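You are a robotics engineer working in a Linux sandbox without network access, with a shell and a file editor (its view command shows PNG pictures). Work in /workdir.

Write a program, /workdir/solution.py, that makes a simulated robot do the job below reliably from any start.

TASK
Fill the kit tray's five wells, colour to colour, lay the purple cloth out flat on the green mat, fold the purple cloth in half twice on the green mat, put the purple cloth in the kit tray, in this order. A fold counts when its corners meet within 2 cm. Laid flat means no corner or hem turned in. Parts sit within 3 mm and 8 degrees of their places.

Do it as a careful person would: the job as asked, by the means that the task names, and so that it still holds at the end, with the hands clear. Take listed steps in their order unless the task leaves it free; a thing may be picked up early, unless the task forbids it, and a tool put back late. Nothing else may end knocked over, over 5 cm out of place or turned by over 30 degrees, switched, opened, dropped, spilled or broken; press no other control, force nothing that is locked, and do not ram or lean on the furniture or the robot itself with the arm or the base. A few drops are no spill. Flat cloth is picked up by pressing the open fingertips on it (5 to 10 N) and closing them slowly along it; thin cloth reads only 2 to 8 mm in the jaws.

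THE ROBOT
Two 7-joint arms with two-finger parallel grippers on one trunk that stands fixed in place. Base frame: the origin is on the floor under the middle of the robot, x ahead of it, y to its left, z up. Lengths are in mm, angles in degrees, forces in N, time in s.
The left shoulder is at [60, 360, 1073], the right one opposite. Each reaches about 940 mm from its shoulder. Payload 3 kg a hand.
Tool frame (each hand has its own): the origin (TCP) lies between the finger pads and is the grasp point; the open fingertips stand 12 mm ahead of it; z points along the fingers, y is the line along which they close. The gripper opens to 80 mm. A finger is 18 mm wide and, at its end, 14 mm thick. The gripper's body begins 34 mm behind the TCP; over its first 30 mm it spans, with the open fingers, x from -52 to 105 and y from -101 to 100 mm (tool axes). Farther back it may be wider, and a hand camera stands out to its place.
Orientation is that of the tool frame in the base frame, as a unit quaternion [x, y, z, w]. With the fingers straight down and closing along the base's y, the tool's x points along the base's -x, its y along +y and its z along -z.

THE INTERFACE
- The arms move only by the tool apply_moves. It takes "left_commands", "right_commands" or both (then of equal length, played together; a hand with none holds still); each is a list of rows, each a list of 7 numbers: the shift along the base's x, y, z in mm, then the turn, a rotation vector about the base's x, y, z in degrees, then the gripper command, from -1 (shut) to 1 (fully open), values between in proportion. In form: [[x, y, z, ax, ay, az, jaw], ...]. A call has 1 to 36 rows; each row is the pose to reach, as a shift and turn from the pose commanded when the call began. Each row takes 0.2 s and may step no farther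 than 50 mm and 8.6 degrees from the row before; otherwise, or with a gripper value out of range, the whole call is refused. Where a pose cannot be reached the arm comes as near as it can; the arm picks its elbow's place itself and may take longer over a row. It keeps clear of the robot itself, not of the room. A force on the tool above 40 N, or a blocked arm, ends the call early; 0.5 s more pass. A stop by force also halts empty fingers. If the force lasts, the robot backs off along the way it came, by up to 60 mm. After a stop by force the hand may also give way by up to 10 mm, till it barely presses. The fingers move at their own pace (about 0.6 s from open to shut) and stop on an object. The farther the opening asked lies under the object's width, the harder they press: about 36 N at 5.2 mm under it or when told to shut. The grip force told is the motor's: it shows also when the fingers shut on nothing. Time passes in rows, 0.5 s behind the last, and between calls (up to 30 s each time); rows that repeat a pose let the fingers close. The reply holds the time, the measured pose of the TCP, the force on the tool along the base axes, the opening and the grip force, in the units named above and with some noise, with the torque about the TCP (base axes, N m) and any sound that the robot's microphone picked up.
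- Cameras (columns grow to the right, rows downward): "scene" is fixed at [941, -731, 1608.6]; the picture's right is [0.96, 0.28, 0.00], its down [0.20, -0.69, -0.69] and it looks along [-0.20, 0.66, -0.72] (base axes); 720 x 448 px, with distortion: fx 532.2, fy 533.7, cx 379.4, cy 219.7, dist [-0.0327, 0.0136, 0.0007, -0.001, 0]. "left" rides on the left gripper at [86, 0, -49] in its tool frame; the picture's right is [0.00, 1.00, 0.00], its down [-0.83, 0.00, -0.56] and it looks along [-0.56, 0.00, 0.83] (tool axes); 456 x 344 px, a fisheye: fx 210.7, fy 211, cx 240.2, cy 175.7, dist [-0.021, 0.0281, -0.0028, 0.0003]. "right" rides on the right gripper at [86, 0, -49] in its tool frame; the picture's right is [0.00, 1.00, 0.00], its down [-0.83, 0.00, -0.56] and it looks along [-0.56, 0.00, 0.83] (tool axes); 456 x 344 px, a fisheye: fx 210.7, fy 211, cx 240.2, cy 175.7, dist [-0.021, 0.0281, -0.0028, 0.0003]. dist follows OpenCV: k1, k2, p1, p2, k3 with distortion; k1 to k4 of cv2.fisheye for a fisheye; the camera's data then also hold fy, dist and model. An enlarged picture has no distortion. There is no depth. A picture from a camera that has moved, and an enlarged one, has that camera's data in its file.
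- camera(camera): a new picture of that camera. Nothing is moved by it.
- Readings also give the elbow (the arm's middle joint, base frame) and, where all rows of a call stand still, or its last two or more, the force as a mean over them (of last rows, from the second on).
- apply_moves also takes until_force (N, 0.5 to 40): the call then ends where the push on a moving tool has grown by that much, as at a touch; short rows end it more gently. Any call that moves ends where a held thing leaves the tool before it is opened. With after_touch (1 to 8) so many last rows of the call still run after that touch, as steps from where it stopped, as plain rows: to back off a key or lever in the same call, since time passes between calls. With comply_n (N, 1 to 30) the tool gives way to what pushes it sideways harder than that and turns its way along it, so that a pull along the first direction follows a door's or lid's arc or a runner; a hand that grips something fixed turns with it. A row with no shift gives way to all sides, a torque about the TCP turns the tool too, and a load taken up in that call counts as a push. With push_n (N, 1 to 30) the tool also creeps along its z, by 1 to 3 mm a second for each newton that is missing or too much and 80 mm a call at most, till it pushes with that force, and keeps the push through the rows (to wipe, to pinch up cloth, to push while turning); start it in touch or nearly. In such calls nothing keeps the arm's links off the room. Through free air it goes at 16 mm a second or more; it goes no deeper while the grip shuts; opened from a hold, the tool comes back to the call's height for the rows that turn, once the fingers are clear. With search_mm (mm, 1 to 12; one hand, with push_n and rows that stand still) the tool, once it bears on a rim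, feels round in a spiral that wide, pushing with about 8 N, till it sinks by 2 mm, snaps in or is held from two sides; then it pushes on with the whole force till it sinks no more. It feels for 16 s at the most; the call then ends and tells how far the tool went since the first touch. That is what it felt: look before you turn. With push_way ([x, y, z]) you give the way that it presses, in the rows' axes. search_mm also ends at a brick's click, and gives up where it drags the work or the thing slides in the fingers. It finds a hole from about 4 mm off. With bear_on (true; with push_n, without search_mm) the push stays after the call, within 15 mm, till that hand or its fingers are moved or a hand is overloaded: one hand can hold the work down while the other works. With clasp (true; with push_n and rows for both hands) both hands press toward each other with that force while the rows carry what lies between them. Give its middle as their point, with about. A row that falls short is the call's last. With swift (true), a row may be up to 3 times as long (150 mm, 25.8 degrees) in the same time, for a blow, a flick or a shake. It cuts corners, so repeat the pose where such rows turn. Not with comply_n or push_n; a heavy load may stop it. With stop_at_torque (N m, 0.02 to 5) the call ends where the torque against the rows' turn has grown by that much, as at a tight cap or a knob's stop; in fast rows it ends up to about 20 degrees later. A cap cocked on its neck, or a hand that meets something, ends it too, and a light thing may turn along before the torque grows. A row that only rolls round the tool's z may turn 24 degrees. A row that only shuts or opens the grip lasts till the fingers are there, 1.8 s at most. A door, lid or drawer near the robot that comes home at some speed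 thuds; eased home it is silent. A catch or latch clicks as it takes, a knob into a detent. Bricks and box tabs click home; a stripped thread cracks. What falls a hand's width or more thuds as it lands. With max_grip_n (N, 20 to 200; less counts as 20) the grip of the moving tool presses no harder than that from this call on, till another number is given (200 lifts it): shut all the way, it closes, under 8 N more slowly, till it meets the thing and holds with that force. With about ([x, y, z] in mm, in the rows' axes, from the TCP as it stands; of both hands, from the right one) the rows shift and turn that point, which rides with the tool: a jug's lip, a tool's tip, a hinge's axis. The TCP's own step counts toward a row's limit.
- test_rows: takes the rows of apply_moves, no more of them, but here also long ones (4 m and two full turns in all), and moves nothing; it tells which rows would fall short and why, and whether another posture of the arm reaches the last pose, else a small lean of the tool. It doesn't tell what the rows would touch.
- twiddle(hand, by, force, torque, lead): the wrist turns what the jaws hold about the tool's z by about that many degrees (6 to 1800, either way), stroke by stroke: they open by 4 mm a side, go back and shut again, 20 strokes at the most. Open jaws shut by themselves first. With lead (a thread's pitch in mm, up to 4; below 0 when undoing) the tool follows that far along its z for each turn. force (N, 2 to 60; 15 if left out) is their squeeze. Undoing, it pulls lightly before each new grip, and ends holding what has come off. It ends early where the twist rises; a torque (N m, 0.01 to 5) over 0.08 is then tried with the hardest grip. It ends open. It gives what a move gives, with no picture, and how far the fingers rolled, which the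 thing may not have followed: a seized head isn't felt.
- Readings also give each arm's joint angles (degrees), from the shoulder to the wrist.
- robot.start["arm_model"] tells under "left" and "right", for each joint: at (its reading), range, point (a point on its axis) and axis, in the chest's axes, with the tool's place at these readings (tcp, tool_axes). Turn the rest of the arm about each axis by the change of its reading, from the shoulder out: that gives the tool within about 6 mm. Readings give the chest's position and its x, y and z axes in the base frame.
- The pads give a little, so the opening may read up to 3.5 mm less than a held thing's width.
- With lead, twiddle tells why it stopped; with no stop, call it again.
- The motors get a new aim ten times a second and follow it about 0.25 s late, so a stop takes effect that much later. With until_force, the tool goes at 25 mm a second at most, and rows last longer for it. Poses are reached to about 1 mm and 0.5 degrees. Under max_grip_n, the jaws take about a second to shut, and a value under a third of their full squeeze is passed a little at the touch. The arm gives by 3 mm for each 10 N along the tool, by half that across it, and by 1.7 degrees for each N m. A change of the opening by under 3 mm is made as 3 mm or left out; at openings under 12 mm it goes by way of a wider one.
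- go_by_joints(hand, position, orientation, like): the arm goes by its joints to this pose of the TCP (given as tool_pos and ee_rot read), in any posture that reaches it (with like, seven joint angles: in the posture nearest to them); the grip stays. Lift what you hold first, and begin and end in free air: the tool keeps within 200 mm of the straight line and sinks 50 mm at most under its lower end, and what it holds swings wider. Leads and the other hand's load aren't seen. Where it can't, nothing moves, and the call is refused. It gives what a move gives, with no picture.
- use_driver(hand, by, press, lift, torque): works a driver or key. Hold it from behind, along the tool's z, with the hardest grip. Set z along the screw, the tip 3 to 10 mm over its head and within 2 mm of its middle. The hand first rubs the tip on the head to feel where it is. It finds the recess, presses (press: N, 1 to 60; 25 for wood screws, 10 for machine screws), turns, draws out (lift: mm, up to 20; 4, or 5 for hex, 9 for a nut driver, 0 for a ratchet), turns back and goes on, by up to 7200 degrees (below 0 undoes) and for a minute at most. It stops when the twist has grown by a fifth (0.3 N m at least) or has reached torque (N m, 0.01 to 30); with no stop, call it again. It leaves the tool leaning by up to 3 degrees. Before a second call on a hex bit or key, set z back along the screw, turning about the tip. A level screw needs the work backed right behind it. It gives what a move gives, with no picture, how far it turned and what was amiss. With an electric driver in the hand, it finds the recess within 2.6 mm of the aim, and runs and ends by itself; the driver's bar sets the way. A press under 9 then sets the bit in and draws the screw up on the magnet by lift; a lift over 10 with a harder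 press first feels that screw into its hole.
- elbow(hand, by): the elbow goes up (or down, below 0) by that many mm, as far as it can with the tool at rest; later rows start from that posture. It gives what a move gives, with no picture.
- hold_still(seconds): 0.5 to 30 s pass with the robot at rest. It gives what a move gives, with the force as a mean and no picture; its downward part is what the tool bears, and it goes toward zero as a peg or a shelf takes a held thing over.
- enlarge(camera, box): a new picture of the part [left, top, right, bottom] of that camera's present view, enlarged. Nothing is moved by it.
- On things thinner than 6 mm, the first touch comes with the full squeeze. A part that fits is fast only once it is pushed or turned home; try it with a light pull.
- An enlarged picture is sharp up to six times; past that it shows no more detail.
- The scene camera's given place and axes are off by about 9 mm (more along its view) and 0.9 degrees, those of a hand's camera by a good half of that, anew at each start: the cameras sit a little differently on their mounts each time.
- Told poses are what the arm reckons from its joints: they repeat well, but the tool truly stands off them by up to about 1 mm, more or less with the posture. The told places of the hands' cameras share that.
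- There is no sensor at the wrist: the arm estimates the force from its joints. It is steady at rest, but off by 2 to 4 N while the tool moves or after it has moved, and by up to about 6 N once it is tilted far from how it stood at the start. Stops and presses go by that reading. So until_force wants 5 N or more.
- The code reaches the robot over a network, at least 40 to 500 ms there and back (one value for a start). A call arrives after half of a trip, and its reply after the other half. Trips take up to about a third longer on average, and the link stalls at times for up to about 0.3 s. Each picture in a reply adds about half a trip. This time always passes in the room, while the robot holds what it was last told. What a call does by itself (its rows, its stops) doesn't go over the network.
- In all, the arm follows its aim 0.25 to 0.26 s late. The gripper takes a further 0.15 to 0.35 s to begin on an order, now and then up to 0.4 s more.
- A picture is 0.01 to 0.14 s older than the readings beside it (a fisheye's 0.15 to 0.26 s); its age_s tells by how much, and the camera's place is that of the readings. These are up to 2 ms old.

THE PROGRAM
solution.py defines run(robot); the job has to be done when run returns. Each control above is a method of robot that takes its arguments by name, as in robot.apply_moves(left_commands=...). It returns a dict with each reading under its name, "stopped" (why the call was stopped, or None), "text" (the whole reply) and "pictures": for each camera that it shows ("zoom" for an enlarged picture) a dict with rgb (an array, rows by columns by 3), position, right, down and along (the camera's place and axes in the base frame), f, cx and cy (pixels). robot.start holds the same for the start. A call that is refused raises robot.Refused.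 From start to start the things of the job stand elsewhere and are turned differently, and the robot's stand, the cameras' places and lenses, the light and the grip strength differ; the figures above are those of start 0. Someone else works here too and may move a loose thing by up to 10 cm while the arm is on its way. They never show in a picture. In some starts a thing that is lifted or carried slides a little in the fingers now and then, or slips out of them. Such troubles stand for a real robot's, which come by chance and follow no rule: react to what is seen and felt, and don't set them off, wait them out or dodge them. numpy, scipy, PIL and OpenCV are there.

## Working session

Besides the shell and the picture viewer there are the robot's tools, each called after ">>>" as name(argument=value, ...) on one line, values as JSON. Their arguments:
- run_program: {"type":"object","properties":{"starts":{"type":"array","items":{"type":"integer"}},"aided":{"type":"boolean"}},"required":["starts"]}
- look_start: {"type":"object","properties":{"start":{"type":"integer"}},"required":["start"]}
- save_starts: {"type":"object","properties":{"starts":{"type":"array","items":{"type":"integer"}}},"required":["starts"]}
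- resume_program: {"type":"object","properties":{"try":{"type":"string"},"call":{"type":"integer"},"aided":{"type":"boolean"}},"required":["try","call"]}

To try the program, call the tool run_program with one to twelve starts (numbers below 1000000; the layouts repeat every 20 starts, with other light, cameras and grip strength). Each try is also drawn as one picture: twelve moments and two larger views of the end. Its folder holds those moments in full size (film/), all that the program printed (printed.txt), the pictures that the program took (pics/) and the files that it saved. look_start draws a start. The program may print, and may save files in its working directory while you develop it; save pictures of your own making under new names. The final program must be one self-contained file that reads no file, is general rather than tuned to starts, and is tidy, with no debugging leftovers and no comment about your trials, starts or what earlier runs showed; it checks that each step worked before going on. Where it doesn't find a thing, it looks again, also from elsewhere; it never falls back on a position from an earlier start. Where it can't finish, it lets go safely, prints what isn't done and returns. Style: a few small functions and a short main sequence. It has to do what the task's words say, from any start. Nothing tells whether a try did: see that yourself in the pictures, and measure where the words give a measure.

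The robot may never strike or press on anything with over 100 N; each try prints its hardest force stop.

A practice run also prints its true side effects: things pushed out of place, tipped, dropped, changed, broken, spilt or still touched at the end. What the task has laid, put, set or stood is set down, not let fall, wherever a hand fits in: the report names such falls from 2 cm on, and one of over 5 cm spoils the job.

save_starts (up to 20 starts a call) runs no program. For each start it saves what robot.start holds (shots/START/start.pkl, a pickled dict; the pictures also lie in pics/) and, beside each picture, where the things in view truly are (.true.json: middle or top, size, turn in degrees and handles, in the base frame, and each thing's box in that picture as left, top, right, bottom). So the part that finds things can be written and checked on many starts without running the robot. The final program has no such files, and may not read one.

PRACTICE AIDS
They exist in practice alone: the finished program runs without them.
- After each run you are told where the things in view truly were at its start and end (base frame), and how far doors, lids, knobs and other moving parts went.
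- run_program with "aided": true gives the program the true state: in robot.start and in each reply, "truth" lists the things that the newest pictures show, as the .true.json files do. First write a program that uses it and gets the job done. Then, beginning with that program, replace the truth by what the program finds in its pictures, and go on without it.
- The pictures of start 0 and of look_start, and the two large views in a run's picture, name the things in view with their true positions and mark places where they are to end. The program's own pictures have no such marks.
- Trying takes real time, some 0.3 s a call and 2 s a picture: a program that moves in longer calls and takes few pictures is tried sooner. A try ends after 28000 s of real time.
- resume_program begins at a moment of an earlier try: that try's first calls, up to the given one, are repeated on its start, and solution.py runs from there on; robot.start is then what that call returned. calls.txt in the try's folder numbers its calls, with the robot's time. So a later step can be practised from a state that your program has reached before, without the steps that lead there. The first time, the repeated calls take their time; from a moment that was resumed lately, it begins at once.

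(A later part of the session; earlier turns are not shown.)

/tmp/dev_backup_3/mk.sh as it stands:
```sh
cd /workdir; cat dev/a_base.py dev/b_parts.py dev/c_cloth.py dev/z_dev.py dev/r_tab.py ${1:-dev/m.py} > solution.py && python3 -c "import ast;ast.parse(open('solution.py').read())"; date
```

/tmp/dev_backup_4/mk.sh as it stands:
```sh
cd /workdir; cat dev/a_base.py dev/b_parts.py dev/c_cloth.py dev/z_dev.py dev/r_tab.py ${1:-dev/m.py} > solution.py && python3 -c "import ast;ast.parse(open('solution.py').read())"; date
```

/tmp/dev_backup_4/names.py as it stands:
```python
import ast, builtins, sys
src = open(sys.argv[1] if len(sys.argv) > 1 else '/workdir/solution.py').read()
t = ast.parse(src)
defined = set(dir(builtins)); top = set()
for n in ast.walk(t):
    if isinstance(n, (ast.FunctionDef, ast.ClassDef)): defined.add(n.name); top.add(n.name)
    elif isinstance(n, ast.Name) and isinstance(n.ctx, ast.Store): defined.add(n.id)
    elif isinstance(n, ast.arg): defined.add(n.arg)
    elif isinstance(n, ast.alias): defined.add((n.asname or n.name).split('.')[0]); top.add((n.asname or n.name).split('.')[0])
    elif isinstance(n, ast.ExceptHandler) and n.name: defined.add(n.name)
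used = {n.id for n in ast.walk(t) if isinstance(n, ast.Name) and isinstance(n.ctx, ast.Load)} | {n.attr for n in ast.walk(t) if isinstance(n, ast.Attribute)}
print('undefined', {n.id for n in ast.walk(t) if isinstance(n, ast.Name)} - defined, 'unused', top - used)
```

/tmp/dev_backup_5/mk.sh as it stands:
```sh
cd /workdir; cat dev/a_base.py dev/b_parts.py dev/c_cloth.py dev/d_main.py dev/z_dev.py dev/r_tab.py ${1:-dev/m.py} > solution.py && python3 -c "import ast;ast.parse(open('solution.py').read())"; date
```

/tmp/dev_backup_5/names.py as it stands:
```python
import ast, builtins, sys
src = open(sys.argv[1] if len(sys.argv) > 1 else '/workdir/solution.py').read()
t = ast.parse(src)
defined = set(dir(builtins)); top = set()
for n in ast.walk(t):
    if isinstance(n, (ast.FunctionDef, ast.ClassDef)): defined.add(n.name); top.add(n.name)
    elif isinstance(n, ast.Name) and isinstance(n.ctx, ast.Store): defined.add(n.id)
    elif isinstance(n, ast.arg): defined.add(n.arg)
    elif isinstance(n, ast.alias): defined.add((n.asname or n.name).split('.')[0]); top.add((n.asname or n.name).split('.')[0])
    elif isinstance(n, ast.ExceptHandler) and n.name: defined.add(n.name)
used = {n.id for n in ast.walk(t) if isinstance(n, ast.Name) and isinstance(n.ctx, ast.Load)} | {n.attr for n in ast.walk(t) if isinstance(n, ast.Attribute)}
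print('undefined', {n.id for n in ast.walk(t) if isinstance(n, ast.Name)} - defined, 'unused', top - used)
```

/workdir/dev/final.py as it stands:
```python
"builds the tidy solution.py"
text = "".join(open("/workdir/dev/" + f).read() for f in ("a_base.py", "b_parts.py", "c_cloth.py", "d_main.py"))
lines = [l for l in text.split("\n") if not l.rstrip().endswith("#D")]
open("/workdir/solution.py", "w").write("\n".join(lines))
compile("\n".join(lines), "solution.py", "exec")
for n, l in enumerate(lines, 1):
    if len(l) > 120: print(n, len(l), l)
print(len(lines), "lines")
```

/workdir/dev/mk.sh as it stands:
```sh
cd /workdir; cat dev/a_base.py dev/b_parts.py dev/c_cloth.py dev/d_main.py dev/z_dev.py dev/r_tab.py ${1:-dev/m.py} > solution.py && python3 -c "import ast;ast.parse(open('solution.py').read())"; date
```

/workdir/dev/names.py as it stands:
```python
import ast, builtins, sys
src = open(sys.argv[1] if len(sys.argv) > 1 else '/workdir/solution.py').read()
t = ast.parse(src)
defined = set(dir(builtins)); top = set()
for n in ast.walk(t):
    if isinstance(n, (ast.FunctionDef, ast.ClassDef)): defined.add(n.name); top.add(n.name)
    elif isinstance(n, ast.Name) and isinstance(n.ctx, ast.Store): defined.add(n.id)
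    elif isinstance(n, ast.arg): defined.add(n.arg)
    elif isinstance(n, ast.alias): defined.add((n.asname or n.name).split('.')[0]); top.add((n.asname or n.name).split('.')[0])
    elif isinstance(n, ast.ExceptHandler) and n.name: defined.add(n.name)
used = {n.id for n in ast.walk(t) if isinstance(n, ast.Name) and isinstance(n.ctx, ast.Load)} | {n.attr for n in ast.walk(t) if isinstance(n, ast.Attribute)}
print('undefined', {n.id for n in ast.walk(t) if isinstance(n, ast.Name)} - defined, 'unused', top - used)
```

View /workdir/dev/s.png

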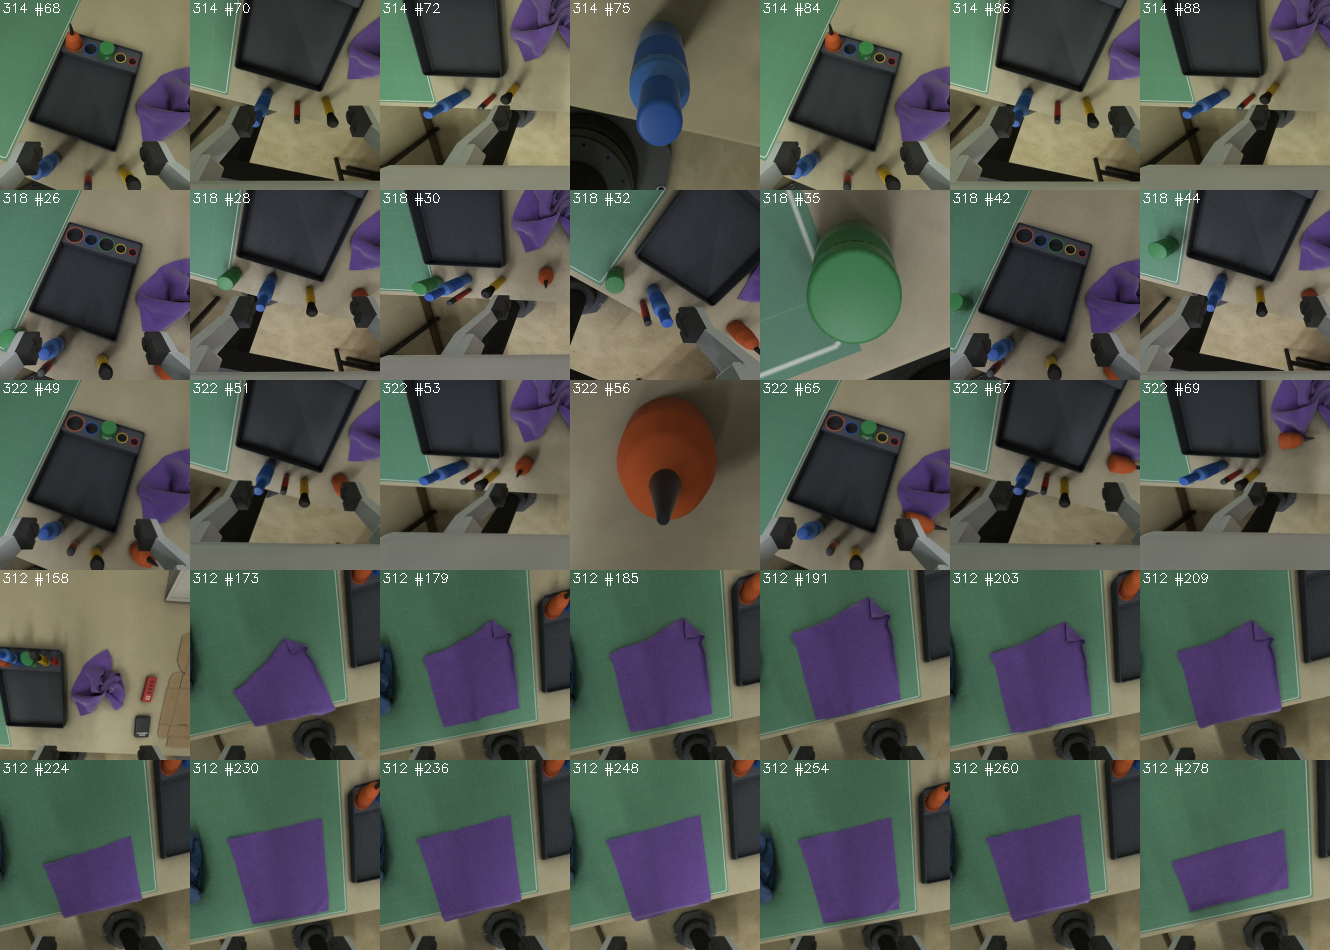

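```bash
cd /workdir && sh dev/mk.sh >/dev/null && python3 dev/names.py
```

```text
undefined set() unused {'__init__', 'resume', 'pickle', '__getattr__', 'run'}
```

>>> run_program(starts=[312], aided=true)

```text
start 312: the program ran to its end; ended at 719 s after 296 calls; force stops 0; side effects: none; picture: runs/066_start312/film.png
truly, at the start (base frame, mm): air bulb middle [624.0, -265.0, 784.0], turned -101.0 degrees; pocket spray middle [608.0, -85.0, 790.0], turned -88.0 degrees; gel pot middle [601.0, -29.0, 763.0], turned -99.0 degrees; key brush middle [567.0, -188.0, 781.0], turned -79.0 degrees; lens pen middle [613.0, -148.0, 773.0], turned -97.0 degrees; purple cloth middle [796.0, -354.0, 760.0], its own corners [[742.0, -428.0, 742.0], [810.0, -381.0, 741.0], [921.0, -359.0, 741.0], [690.0, -273.0, 741.0]], 31% lying open; green mat top [885.0, 360.0, 740.0], turned -90.0 degrees; kit tray top [745.0, -110.0, 744.0], turned -90.0 degrees; portable drive middle [660.0, -510.0, 748.0], turned -86.0 degrees; flat mailing box left front ear middle [643.0, -601.0, 741.0], turned to -0.0 degrees (shut 90.0, open 0.0); usb hub middle [800.0, -510.0, 749.0], turned -95.0 degrees; flat mailing box left side middle [740.0, -601.0, 741.0], turned to 0.0 degrees (shut 90.0, open 0.0); kit tray middle [776.0, -110.0, 753.0], turned -90.0 degrees
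truly, at the end (base frame, mm): air bulb middle [871.0, -35.0, 788.0], turned -138.0 degrees; pocket spray middle [871.0, -82.0, 794.0], turned -15.0 degrees; gel pot middle [872.0, -124.0, 767.0], turned -25.0 degrees; key brush middle [872.0, -163.0, 785.0], turned -45.0 degrees; lens pen middle [872.0, -195.0, 777.0], turned -7.0 degrees; purple cloth middle [742.0, -112.0, 748.0], its own corners [[667.0, -181.0, 747.0], [670.0, -179.0, 748.0], [674.0, -181.0, 754.0], [666.0, -181.0, 745.0]], 27% lying open; green mat top [885.0, 360.0, 740.0], turned -90.0 degrees; kit tray top [745.0, -110.0, 744.0], turned -90.0 degrees; portable drive middle [660.0, -510.0, 748.0], turned -86.0 degrees; blue t-shirt middle [804.0, 554.0, 786.0], its own corners (two of the hem, then the upper outer ends) [[902.0, 510.0, 742.0], [870.0, 529.0, 741.0], [901.0, 593.0, 770.0], [900.0, 579.0, 744.0]], the middle of its top edge [745.0, 575.0, 819.0], 12% lying open; flat mailing box left front ear middle [643.0, -601.0, 741.0], turned to -0.0 degrees (shut 90.0, open 0.0); usb hub middle [800.0, -510.0, 749.0], turned -95.0 degrees; flat mailing box left side middle [740.0, -601.0, 741.0], turned to 0.0 degrees (shut 90.0, open 0.0)
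truly, parts that move: flat mailing box left front ear turns from 90 (shut) to 0 (open) degrees: -0 at the start, -0 to -0 on the way, -0 at the end; flat mailing box left side turns from 90 (shut) to 0 (open) degrees: 0 at the start, 0 to 0 on the way, 0 at the end; flat mailing box left back ear turns from 90 (shut) to 0 (open) degrees: 0 at the start, 0 to 0 on the way, 0 at the end; flat mailing box left lid wing turns from 90 (shut) to 0 (open) degrees: 0 at the start, 0 to 0 on the way, 0 at the end
Done: the five wells are filled and the cloth lies folded in the tray.
```

```bash
cd /workdir && python3 dev/final.py && cmp solution.py /tmp/tidy_1.py && echo SAME && wc -l solution.py && python3 dev/names.py; ls runs | tail -5
```

```text
1383 lines
SAME
1382 solution.py
undefined set() unused {'run', '__init__'}
065_start320
065_start321
065_start322
065_start323
066_start312
```

```bash
cd /workdir && sed -n 1,480p solution.py
```

```text
"""Pack the cleaning kit: five parts into their wells, then the purple cloth laid flat, folded twice and put in."""
from collections import namedtuple
from itertools import product

import cv2
import numpy as np
from scipy.ndimage import gaussian_filter1d, map_coordinates, minimum_filter1d
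from scipy.optimize import least_squares
from scipy.spatial.transform import Rotation

HANDS = ("left", "right")
UP = np.array([0.0, 0.0, 1.0])
CAMERA_AHEAD = {"left": 180.0, "right": -180.0}  # the roll that puts a hand's camera on its far side
LOOK_DOWN = 34.0                                 # the tilt at which that camera looks straight down
PARKED = {"left": [520, 560, 1050, 23, 20, 180], "right": [560, -380, 1050, 0, 20, -180]}
UPRIGHT_ARM = [0, 0, 0, 120, 0, 75, -170]        # joint angles of either arm's usual posture


class Trouble(Exception):
    """A step could not be done."""


# ---------------------------------------------------------------- geometry

def unit(v):
    v = np.asarray(v, float)
    return v / np.linalg.norm(v, axis=-1, keepdims=True)


def dist(a, b):
    return np.linalg.norm(np.asarray(a, float) - b, axis=-1)


def wrap(angle):
    return (angle + 180.0) % 360.0 - 180.0


def bearing(v):
    return float(np.degrees(np.arctan2(v[1], v[0])))


def toward(angle):
    return np.stack([np.cos(np.radians(angle)), np.sin(np.radians(angle))], -1)


def at_height(points, z):
    points = np.asarray(points, float)[..., :2]
    return np.concatenate([points, np.full(points.shape[:-1] + (1,), float(z))], -1)


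def raised(pose, rise):
    return np.r_[pose[:2], pose[2] + rise, pose[3:]]


def around(centre, radius):
    """Points on the ball of that radius, to frame a picture."""
    return np.asarray(centre, float) + radius * np.vstack([np.eye(3), -np.eye(3)])


def attitude(heading, tilt, roll):
    """Fingers down, leaning by tilt toward heading, rolled about their own axis."""
    return Rotation.from_euler("ZYZ", [heading, 180.0 - tilt, roll], degrees=True)


class Frame(namedtuple("Frame", "middle yaw size", defaults=[None])):
    """Level axes on the table, and the rectangle of that size round their origin."""

    def place(self, x, y):
        return self.middle + np.multiply.outer(x, toward(self.yaw)) + np.multiply.outer(y, toward(self.yaw + 90))

    def local(self, points):
        return (np.asarray(points)[..., :2] - self.middle) @ toward(self.yaw + np.array([0, 90])).T

    def corners(self):
        """Near right, far right, far left, near left."""
        return self.place(*(np.array([[-1, -1], [1, -1], [1, 1], [-1, 1]]) * self.size / 2).T)

    def border(self, count=30):
        corners = self.corners()
        return np.linspace(corners, np.roll(corners, -1, 0), count, endpoint=False).reshape(-1, 2)


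def fit_frame(rim, guess):
    """The rectangle that most of the rim lies on. A side that does not show is placed by the guessed size."""
    def misses(p, scale):
        gap = np.max(abs(Frame(p[:2], p[2]).local(rim)) - p[3:] / 2, axis=1) / scale
        return np.r_[np.sign(gap) * np.sqrt(np.log1p(gap ** 2)), (p[3:] - guess.size) / 8]

    p = np.r_[guess.middle, guess.yaw, guess.size]
    for scale in (15.0, 5.0, 2.0):
        p = least_squares(misses, p, args=(scale,), max_nfev=30).x
    return Frame(p[:2], p[2], p[3:])


def rectangle(rim, expected):
    """The rectangle on a rim, in the turn that is nearest to the expected one."""
    middle, size, angle = cv2.minAreaRect(np.float32(rim))
    turns = 2 if np.ptp(expected.size) > 40 else 4  # how often in a full turn it looks the same
    angle += 90 * (np.argmax(size) != np.argmax(expected.size))
    return fit_frame(rim, Frame(middle, expected.yaw + wrap(turns * (angle - expected.yaw)) / turns, expected.size))


# ---------------------------------------------------------------- pictures

HUES = {"red": (-14, 13, 0.38), "orange": (11, 29, 0.55), "yellow": (34, 60, 0.56), "green": (90, 175, 0.2),
        "blue": (198, 240, 0.27), "purple": (247, 310, 0.2)}  # hue from, hue to, least saturation
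MAT_TINT = np.array([0.68, 1.0, 0.80])


class View:
    """A picture with its camera model; mount corrects the camera's told place, gain its colour cast."""

    def __init__(self, pic, mount, gain):
        self.pic, self.gain = pic, gain
        axes = np.array([pic["right"], pic["down"], pic["along"]], float).T
        self.origin = np.array(pic["position"], float) + axes @ mount[:3]
        self.axes = axes @ Rotation.from_rotvec(mount[3:], degrees=True).as_matrix()
        self.K = np.array([[pic["f"], 0, pic["cx"]], [0, pic.get("fy", pic["f"]), pic["cy"]], [0, 0, 1.0]])
        self.fisheye = pic.get("model") == "fisheye"
        self.lens = np.array(pic.get("dist", np.zeros(5)), float)
        self.size = np.array(np.shape(pic["rgb"])[1::-1])

    def on_plane(self, pixels, z):
        undistort = cv2.fisheye.undistortPoints if self.fisheye else cv2.undistortPoints
        flat = undistort(np.asarray(pixels, float).reshape(-1, 1, 2), self.K, self.lens).reshape(-1, 2)
        rays = np.c_[flat, np.ones(len(flat))] @ self.axes.T
        return self.origin + rays * (z - self.origin[2]) / np.minimum(rays[:, 2:], -1e-3)

    def pixels(self, points):
        local = (np.asarray(points, float) - self.origin) @ self.axes
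        flat = local[..., :2] / np.maximum(local[..., 2:], 1e-3)
        r = np.maximum(np.linalg.norm(flat, axis=-1, keepdims=True), 1e-9)
        if self.fisheye:
            a = np.arctan(r)
            flat = flat * a * (1 + sum(k * a ** (2 * i + 2) for i, k in enumerate(self.lens))) / r
        else:
            flat = flat * (1 + self.lens[0] * r ** 2 + self.lens[1] * r ** 4)
        return flat * np.diag(self.K)[:2] + self.K[:2, 2]

    def sample(self, image, points):
        """The values of image where those points show."""
        px = self.pixels(points)
        return map_coordinates(image.astype(np.float32), [px[..., 1], px[..., 0]], order=1)

    def colours(self, blur=0.8):
        rgb = np.asarray(self.pic["rgb"], np.float32) * np.float32(self.gain / 255)
        return cv2.GaussianBlur(rgb, (0, 0), blur) + 1e-3

    def mask(self, colour):
        """Where that colour shows; "mat" and "pot" are the bluer and the purer green."""
        rgb = self.colours(1.3 if colour in ("mat", "pot") else 0.8)
        hue, saturation, value = cv2.split(cv2.cvtColor(rgb, cv2.COLOR_RGB2HSV))
        low, high, least = HUES.get(colour, HUES["green"])
        mask = ((hue - low) % 360 < high - low) & (saturation > least) & (saturation * value > 0.035)
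        if colour in ("mat", "pot"):
            mask &= (rgb[..., 2] < 0.93 * MAT_TINT[2] * rgb[..., 1]) == (colour == "pot")
        return mask.astype(np.uint8)


def blobs(mask, least=20):
    """The connected patches of a mask, largest first."""
    count, labels, stats, _ = cv2.connectedComponentsWithStats(mask)
    order = sorted(range(1, count), key=lambda k: -stats[k, cv2.CC_STAT_AREA])
    return [(labels == k).astype(np.uint8) for k in order if stats[k, cv2.CC_STAT_AREA] >= least]


def rim_of(mask):
    contours = cv2.findContours(mask, cv2.RETR_EXTERNAL, cv2.CHAIN_APPROX_NONE)[0]
    return max(contours, key=len)[:, 0].astype(float)


# ---------------------------------------------------------------- the robot

def pressing(force):
    return dict(push_n=force, push_way=[0, 0, -1])


class Rig:
    """The two arms and their cameras. A pose is [x, y, z, heading, tilt, roll, opening]."""

    def __init__(self, robot):
        self.robot, self.reading = robot, robot.start
        self.angles = {h: self.read_angles(h, np.zeros(3)) for h in HANDS}
        self.opening = {h: float(self.reading[h + "_width"]) for h in HANDS}
        self.mount = {h: np.zeros(6) for h in HANDS}
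        self.gain = {h: np.ones(3) for h in HANDS}
        chest = np.array(self.reading["chest position"], float)
        self.shoulder = {h: chest + robot.start["arm_model"][h]["point"][0] for h in HANDS}
        self.lens = {h: self.in_tool_frame(h, robot.start["pictures"][h]) for h in HANDS}
        self.table = 740.0  # a first guess, measured along with the cameras' mounts

    def read_angles(self, hand, near):
        back = self.turn(hand).inv()
        return least_squares(lambda a: np.r_[(attitude(*a) * back).as_rotvec(degrees=True), (a - near) / 30], near).x

    def in_tool_frame(self, hand, pic):
        back = self.turn(hand).inv()
        axes = {k: back.apply(np.array(pic[k], float)) for k in ("right", "down", "along")}
        return dict(pic, position=back.apply(pic["position"] - self.at(hand)), **axes)

    def at(self, hand):
        return np.array(self.reading[hand + "_tool_pos"], float)

    def turn(self, hand):
        return Rotation.from_quat(self.reading[hand + "_ee_rot"])

    def pose(self, hand):
        return np.r_[self.at(hand), self.angles[hand], self.opening[hand]]

    def width(self, hand):
        return self.reading[hand + "_width"]

    def radial(self, hand, point):
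        return bearing(np.asarray(point)[:2] - self.shoulder[hand][:2])

    def spare_reach(self, hand, pose):
        """How much farther the wrist could stretch from the shoulder at this pose."""
        along = attitude(*pose[3:6]).apply(UP)
        out = np.asarray(pose[:3], float) - 207 * along - self.shoulder[hand]
        return 716 - np.linalg.norm(out - 88 * unit(out - (out @ along) * along))

    def rows(self, hand, path):
        back = self.turn(hand).inv()
        return [np.r_[p[:3] - self.at(hand), (attitude(*p[3:6]) * back).as_rotvec(degrees=True),
                      np.clip(p[6] / 40 - 1, -1, 1)].tolist() for p in np.asarray(path, float)]

    def paths(self, ways, step=45.0, rest=0):
        """Rows that take each hand through its waypoints, easing in and out. What a waypoint leaves out stays."""
        knots = {}
        for hand, way in ways.items():
            points = [self.pose(hand)]
            for point in way:
                points.append(np.r_[point, points[-1][len(point):]])
            knots[hand] = np.array(points)
        legs = [np.diff(points, axis=0) for points in knots.values()]
        cost = np.max([np.maximum(dist(d[:, :3], 0) / step, np.abs(d[:, 3:6]).sum(1) / 7.5) for d in legs], axis=0)
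        clock = np.r_[0, np.cumsum(np.maximum(cost, 1e-3))]
        count = int(np.ceil(clock[-1]))
        pace = np.r_[1, 2, np.full(count - 2, 3), 2, 1] if count > 2 else np.ones(count)
        times = np.r_[np.cumsum(pace) / pace.sum(), np.ones(rest)] * clock[-1]
        return {h: np.array([np.interp(times, clock, column) for column in points.T]).T for h, points in knots.items()}

    def can_reach(self, hand, *way):
        path = self.paths({hand: way})[hand]
        rows = self.rows(hand, path[::-(len(path) // 36 + 1)][::-1])
        return "every row is in reach" in self.robot.test_rows(**{hand + "_commands": rows})["text"]

    def play(self, paths, **options):
        """Runs the hands through their rows of poses; tells why they did not get there, if so."""
        for first in range(0, len(next(iter(paths.values()))), 36):
            piece = {h: np.array(path[first:first + 36], float) for h, path in paths.items()}
            commands = {h + "_commands": self.rows(h, path) for h, path in piece.items()}
            self.reading = self.robot.apply_moves(**commands, **options)
            why = self.reading["stopped"] or next((key for key in self.reading if "out of reach" in key), None)
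            for hand, path in piece.items():
                near = min(path[::-1, 3:6], key=lambda a: (attitude(*a) * self.turn(hand).inv()).magnitude())
                self.angles[hand] = self.read_angles(hand, near) if why else path[-1, 3:6]
                self.opening[hand] = path[-1, 6]
            if why:
                return why
        return None

    def move(self, ways, step=45.0, rest=0, **options):
        return self.play(self.paths(ways, step, rest), **options)

    def go(self, hand, *way, **options):
        return self.move({hand: way}, **options)

    def swing(self, hand, pose, posture):
        """Takes a hand through free air to a pose, with its joints as near to that posture as they can be."""
        try:
            self.reading = self.robot.go_by_joints(hand=hand, position=[float(v) for v in pose[:3]], like=posture,
                                                   orientation=attitude(*pose[3:6]).as_quat().tolist())
            self.angles[hand] = self.read_angles(hand, np.array(pose[3:6], float))
        except self.robot.Refused:
            self.go(hand, pose[:6])

    def park(self, *hands):
        for hand in hands:
            if self.at(hand)[2] < self.table + 160:
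                self.go(hand, at_height(self.at(hand), self.table + 170))
            if dist(self.pose(hand)[:6], PARKED[hand]) > 10:
                self.swing(hand, PARKED[hand], UPRIGHT_ARM)

    def free_hand(self, place):
        """The hand that serves that place; the other one goes out of its way."""
        hand, other = HANDS if place[1] > -20 else HANDS[::-1]
        self.park(other)
        return hand

    def upright(self, hand, point, yaw, most_tilt=0):
        """Fingers down at point, closing across yaw; they lean outward only as far as the reach asks."""
        out = self.radial(hand, point)
        roll = wrap(out - yaw - 0.3 * CAMERA_AHEAD[hand]) + 0.3 * CAMERA_AHEAD[hand]
        tilts = (t for t in range(0, most_tilt, 2) if self.spare_reach(hand, np.r_[point, out, t, 0]) > 15)
        return np.r_[point, out, next(tilts, most_tilt), roll]

    def touch_down(self, hand, pose):
        """Comes down on something at a pose; tells whether the fingers met it there."""
        return (not self.go(hand, raised(pose, 90), raised(pose, 45))
                and self.go(hand, raised(pose, -6), step=5, until_force=5) and dist(self.at(hand), pose[:3]) < 25)

    def jaws(self, hands, opening, rows=4, **options):
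        return self.play({h: [np.r_[self.pose(h)[:6], opening]] * rows for h in hands}, **options)

    def view(self, hand, pic):
        return View(pic, self.mount[hand], self.gain[hand])

    def look(self, hand):
        return self.view(hand, self.robot.camera(camera=hand)["pictures"][hand])

    def overview(self):
        return View(self.robot.camera(camera="scene")["pictures"]["scene"], np.zeros(6), np.ones(3))

    def zoom(self, hand, points):
        """An enlarged picture from the hand's camera that takes in those points."""
        lens, turn = self.lens[hand], self.turn(hand)
        axes = {k: turn.apply(lens[k]) for k in ("right", "down", "along")}
        whole = self.view(hand, dict(lens, position=self.at(hand) + turn.apply(lens["position"]), **axes))
        px = whole.pixels(np.reshape(points, (-1, 3)))
        low = np.clip(px.min(0) - 3, 0, whole.size - 30)
        high = np.clip(px.max(0) + 3, low + 30, whole.size)
        reply = self.robot.enlarge(camera=hand, box=[int(v) for v in (*low, *high)])
        return self.view(hand, reply["pictures"]["zoom"])

    def eye_pose(self, hand, eye, heading, tilt=LOOK_DOWN):
        """The pose that brings the hand's camera to that place."""
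        angles = [heading, tilt, CAMERA_AHEAD[hand]]
        return np.r_[eye - attitude(*angles).apply(self.lens[hand]["position"]), angles]

    def look_over(self, hand, centre, radius):
        """A picture of the table round centre, from straight above or as nearly so as the arm reaches."""
        out = self.radial(hand, centre)
        pose = self.eye_pose(hand, at_height(centre, self.table + max(270, 1.55 * radius)), out, 20)
        pose[:2] += 1.2 * min(0, self.spare_reach(hand, pose) - 20) * toward(out)
        self.go(hand, np.r_[pose, 80], rest=1)
        return self.zoom(hand, at_height(centre + radius * toward(np.arange(0, 360, 45)), self.table))

    def balance(self, hand):
        """Takes the colour cast out of a camera's pictures by the mat's green."""
        self.gain[hand] = np.ones(3)
        view = self.look(hand)
        green = view.colours()[view.mask("green") > 0]
        if len(green) > 2000:
            self.gain[hand] = MAT_TINT / np.median(green / green[:, 1:2], axis=0)


# ---------------------------------------------------------------- the tray

# A part is a solid of revolution. Its coloured pieces and its dark top are convex lists of (height, radius).
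# It is gripped at the height grip with the hand leaning by tilt, and goes in after the parts named in after.
Part = namedtuple("Part", "colour side ring grip tilt after pieces top")
PARTS = [
    Part("green", -14, 20.35, 40, 36, (), [[(0, 17.7), (31, 18.1), (44.5, 18.1), (46, 16.5)]], []),
    Part("orange", 75, 23.25, 46, 40, (), [[(0, 20), (25, 21), (48, 16), (59, 6)]], [(59, 5.6), (88, 2)]),
    Part("blue", 29, 17.3, 65, 36, ("green", "orange"),
         [[(0, 14.7), (28, 15.1), (68, 15.1), (74, 9.3)], [(74, 9.3), (100, 9.3)]], []),
    Part("red", -85, 10.35, 46, 30, (), [[(0, 7.9), (50, 8)]], [(50.5, 7.3), (64, 7.3), (66, 5)]),
    Part("yellow", -53, 13.35, 70, 32, ("green", "red"), [[(0, 10.9), (50, 10.9), (55, 9)]],
         [(55, 8.5), (76, 12), (83, 9)]),
]
FLOOR, RING, WALL = 4.0, 21.0, 26.0  # heights in the tray over the table


class Tray(Frame):
    """Its x runs from the cloth's compartment to the row of wells."""

    def well(self, part):
        return self.place(95.75, part.side)

    def box(self):
        return Frame(self.middle, self.yaw, np.array([256.0, 208.0]))


def search_tray(view, z, low, high, grain=1.5):
    """Slides and turns the pattern of five coloured rings over that part of the table."""
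    grid = np.stack(np.meshgrid(np.arange(low[0], high[0], grain), np.arange(low[1], high[1], grain)), -1)
    r = np.hypot(*np.mgrid[-20:21, -20:21]) * grain
    fits = []
    for part in PARTS:
        ring, beside = abs(r - part.ring) < 1.6, abs(abs(r - part.ring) - 5.5) < 1.0
        found = view.sample(view.mask(part.colour), at_height(grid, z))
        fit = cv2.filter2D(found, -1, np.float32(ring / ring.sum() - beside / beside.sum()))
        fits.append(cv2.dilate(np.maximum(fit, 0), np.ones((2, 2))))
    best = (0.0, None)
    for yaw in np.arange(-180.0, 180.0, 2.0):
        shifts = [np.c_[np.eye(2), -part.side * toward(yaw + 90) / grain] for part in PARTS]
        score = sum(cv2.warpAffine(fit, shift, fit.shape[::-1]) for fit, shift in zip(fits, shifts))
        if score.max() > max(best[0], 1.0):
            row = grid[np.unravel_index(score.argmax(), score.shape)]
            best = (score.max(), Tray(row - 95.75 * toward(yaw), yaw))
    return best[1]


def ring_centre(view, part, guess, z):
    """The middle of a well's ring near guess, or None where no whole ring shows."""
    rgb, centre = view.colours(), np.array(guess, float)
    chroma = (rgb.max(2) - rgb.min(2)) * cv2.dilate(view.mask(part.colour), np.ones((5, 5)))
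    spokes = toward(np.arange(0, 360, 7.5))
    for span in (7.0, 4.0, 3.0):
        radii = part.ring + np.linspace(-span, span, 41)
        weight = view.sample(chroma, at_height(centre + spokes[:, None] * radii[:, None], z))
        weight = np.maximum(weight - 0.5 * weight.max(1, keepdims=True), 0)
        seen = weight.max(1) > 0.015
        if seen.sum() < 30:
            return None
        ridge = centre + spokes[seen] * (weight[seen] @ radii / weight[seen].sum(1))[:, None]
        fit = least_squares(lambda p: dist(ridge, p[:2]) - p[2], [*centre, part.ring], loss="cauchy", f_scale=0.3)
        centre = fit.x[:2]
    return centre if np.sum(abs(fit.fun) < 0.4) > 28 and abs(fit.x[2] / part.ring - 1) < 0.15 else None


def frame_wells(rig, hand, tray):
    return rig.zoom(hand, at_height(tray.place(np.array([60, 60, 130, 130]), np.array([-110, 110] * 2)),
                                    rig.table + RING))


def find_tray(rig):
    """Looks for the tray from one place after another."""
    for eye in ([720, -160], [680, 40], [740, -380], [560, -160]):
        rig.go("right", rig.eye_pose("right", np.r_[eye, rig.table + 340], rig.radial("right", eye)), rest=1)
        rig.balance("right")
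        low, high = np.add(eye, [-200, -260]), np.add(eye, [300, 260])
        view = rig.zoom("right", at_height([low, high], rig.table))
        tray = search_tray(view, rig.table + RING, low, high)
        if tray:
            return tray
    raise Trouble("the kit tray was not found")


def calibrate(rig, hand, tray, poses):
    """Fits the camera's mount, the table's height and the tray's place to views of the rings from those poses."""
    shots = []
    for pose in poses:
        rig.go(hand, pose, rest=1)
        if hand == "left" and not shots:
            rig.balance(hand)
        view, z = frame_wells(rig, hand, tray), rig.table + RING
        near = search_tray(view, z, tray.place(95.75, 0) - 130, tray.place(95.75, 0) + 130)
        rings = [(part, ring_centre(view, part, near.well(part), z)) for part in PARTS] if near else []
        rings = [(part, centre) for part, centre in rings if centre is not None]
        if len(rings) >= 4:
            shots.append((view.pic, [part for part, _ in rings], view.pixels(at_height([c for _, c in rings], z))))

    def misses(p):
        model = Tray(p[7:9], p[9])
        gaps = [View(pic, p[:6], 1).on_plane(px, p[6] + RING)[:, :2] - [model.well(part) for part in parts]
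                for pic, parts, px in shots]
        return np.r_[np.concatenate(gaps).ravel() / 0.3, p[:3] / 4, p[3:6] / 0.5]

    if len(shots) < 3:
        return None
    fit = least_squares(misses, np.r_[np.zeros(6), rig.table, tray.middle, tray.yaw])
    if np.abs(fit.fun[:-6]).max() > 5:
        return None
    rig.mount[hand], rig.table = fit.x[:6], fit.x[6]
    return Tray(fit.x[7:9], fit.x[9])


def measure_tray(rig):
    """Finds the tray and calibrates both hands' cameras on it."""
    for _ in range(3):
        tray = find_tray(rig)
        for hand, other, side in (("left", "right", -1), ("right", "left", 1)):
            rig.park(other)
            row = at_height(tray.place(95.75, 0), rig.table)
            out = rig.radial(hand, row)
            poses = [rig.eye_pose(hand, row + np.r_[-back * toward(out + side * turn), height], out + side * turn, tilt)
                     for back, height, turn, tilt in ((70, 310, 0, 55), (45, 250, 40, 28), (25, 230, 0, 22),
                                                      (55, 230, -35, 44))]
            tray = calibrate(rig, hand, tray, poses)
            if not tray:
                rig.park(hand)
                break
        else:
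            return tray
    raise Trouble("the tray's wells could not be measured")


def shows_in_well(view, part, foot):
```

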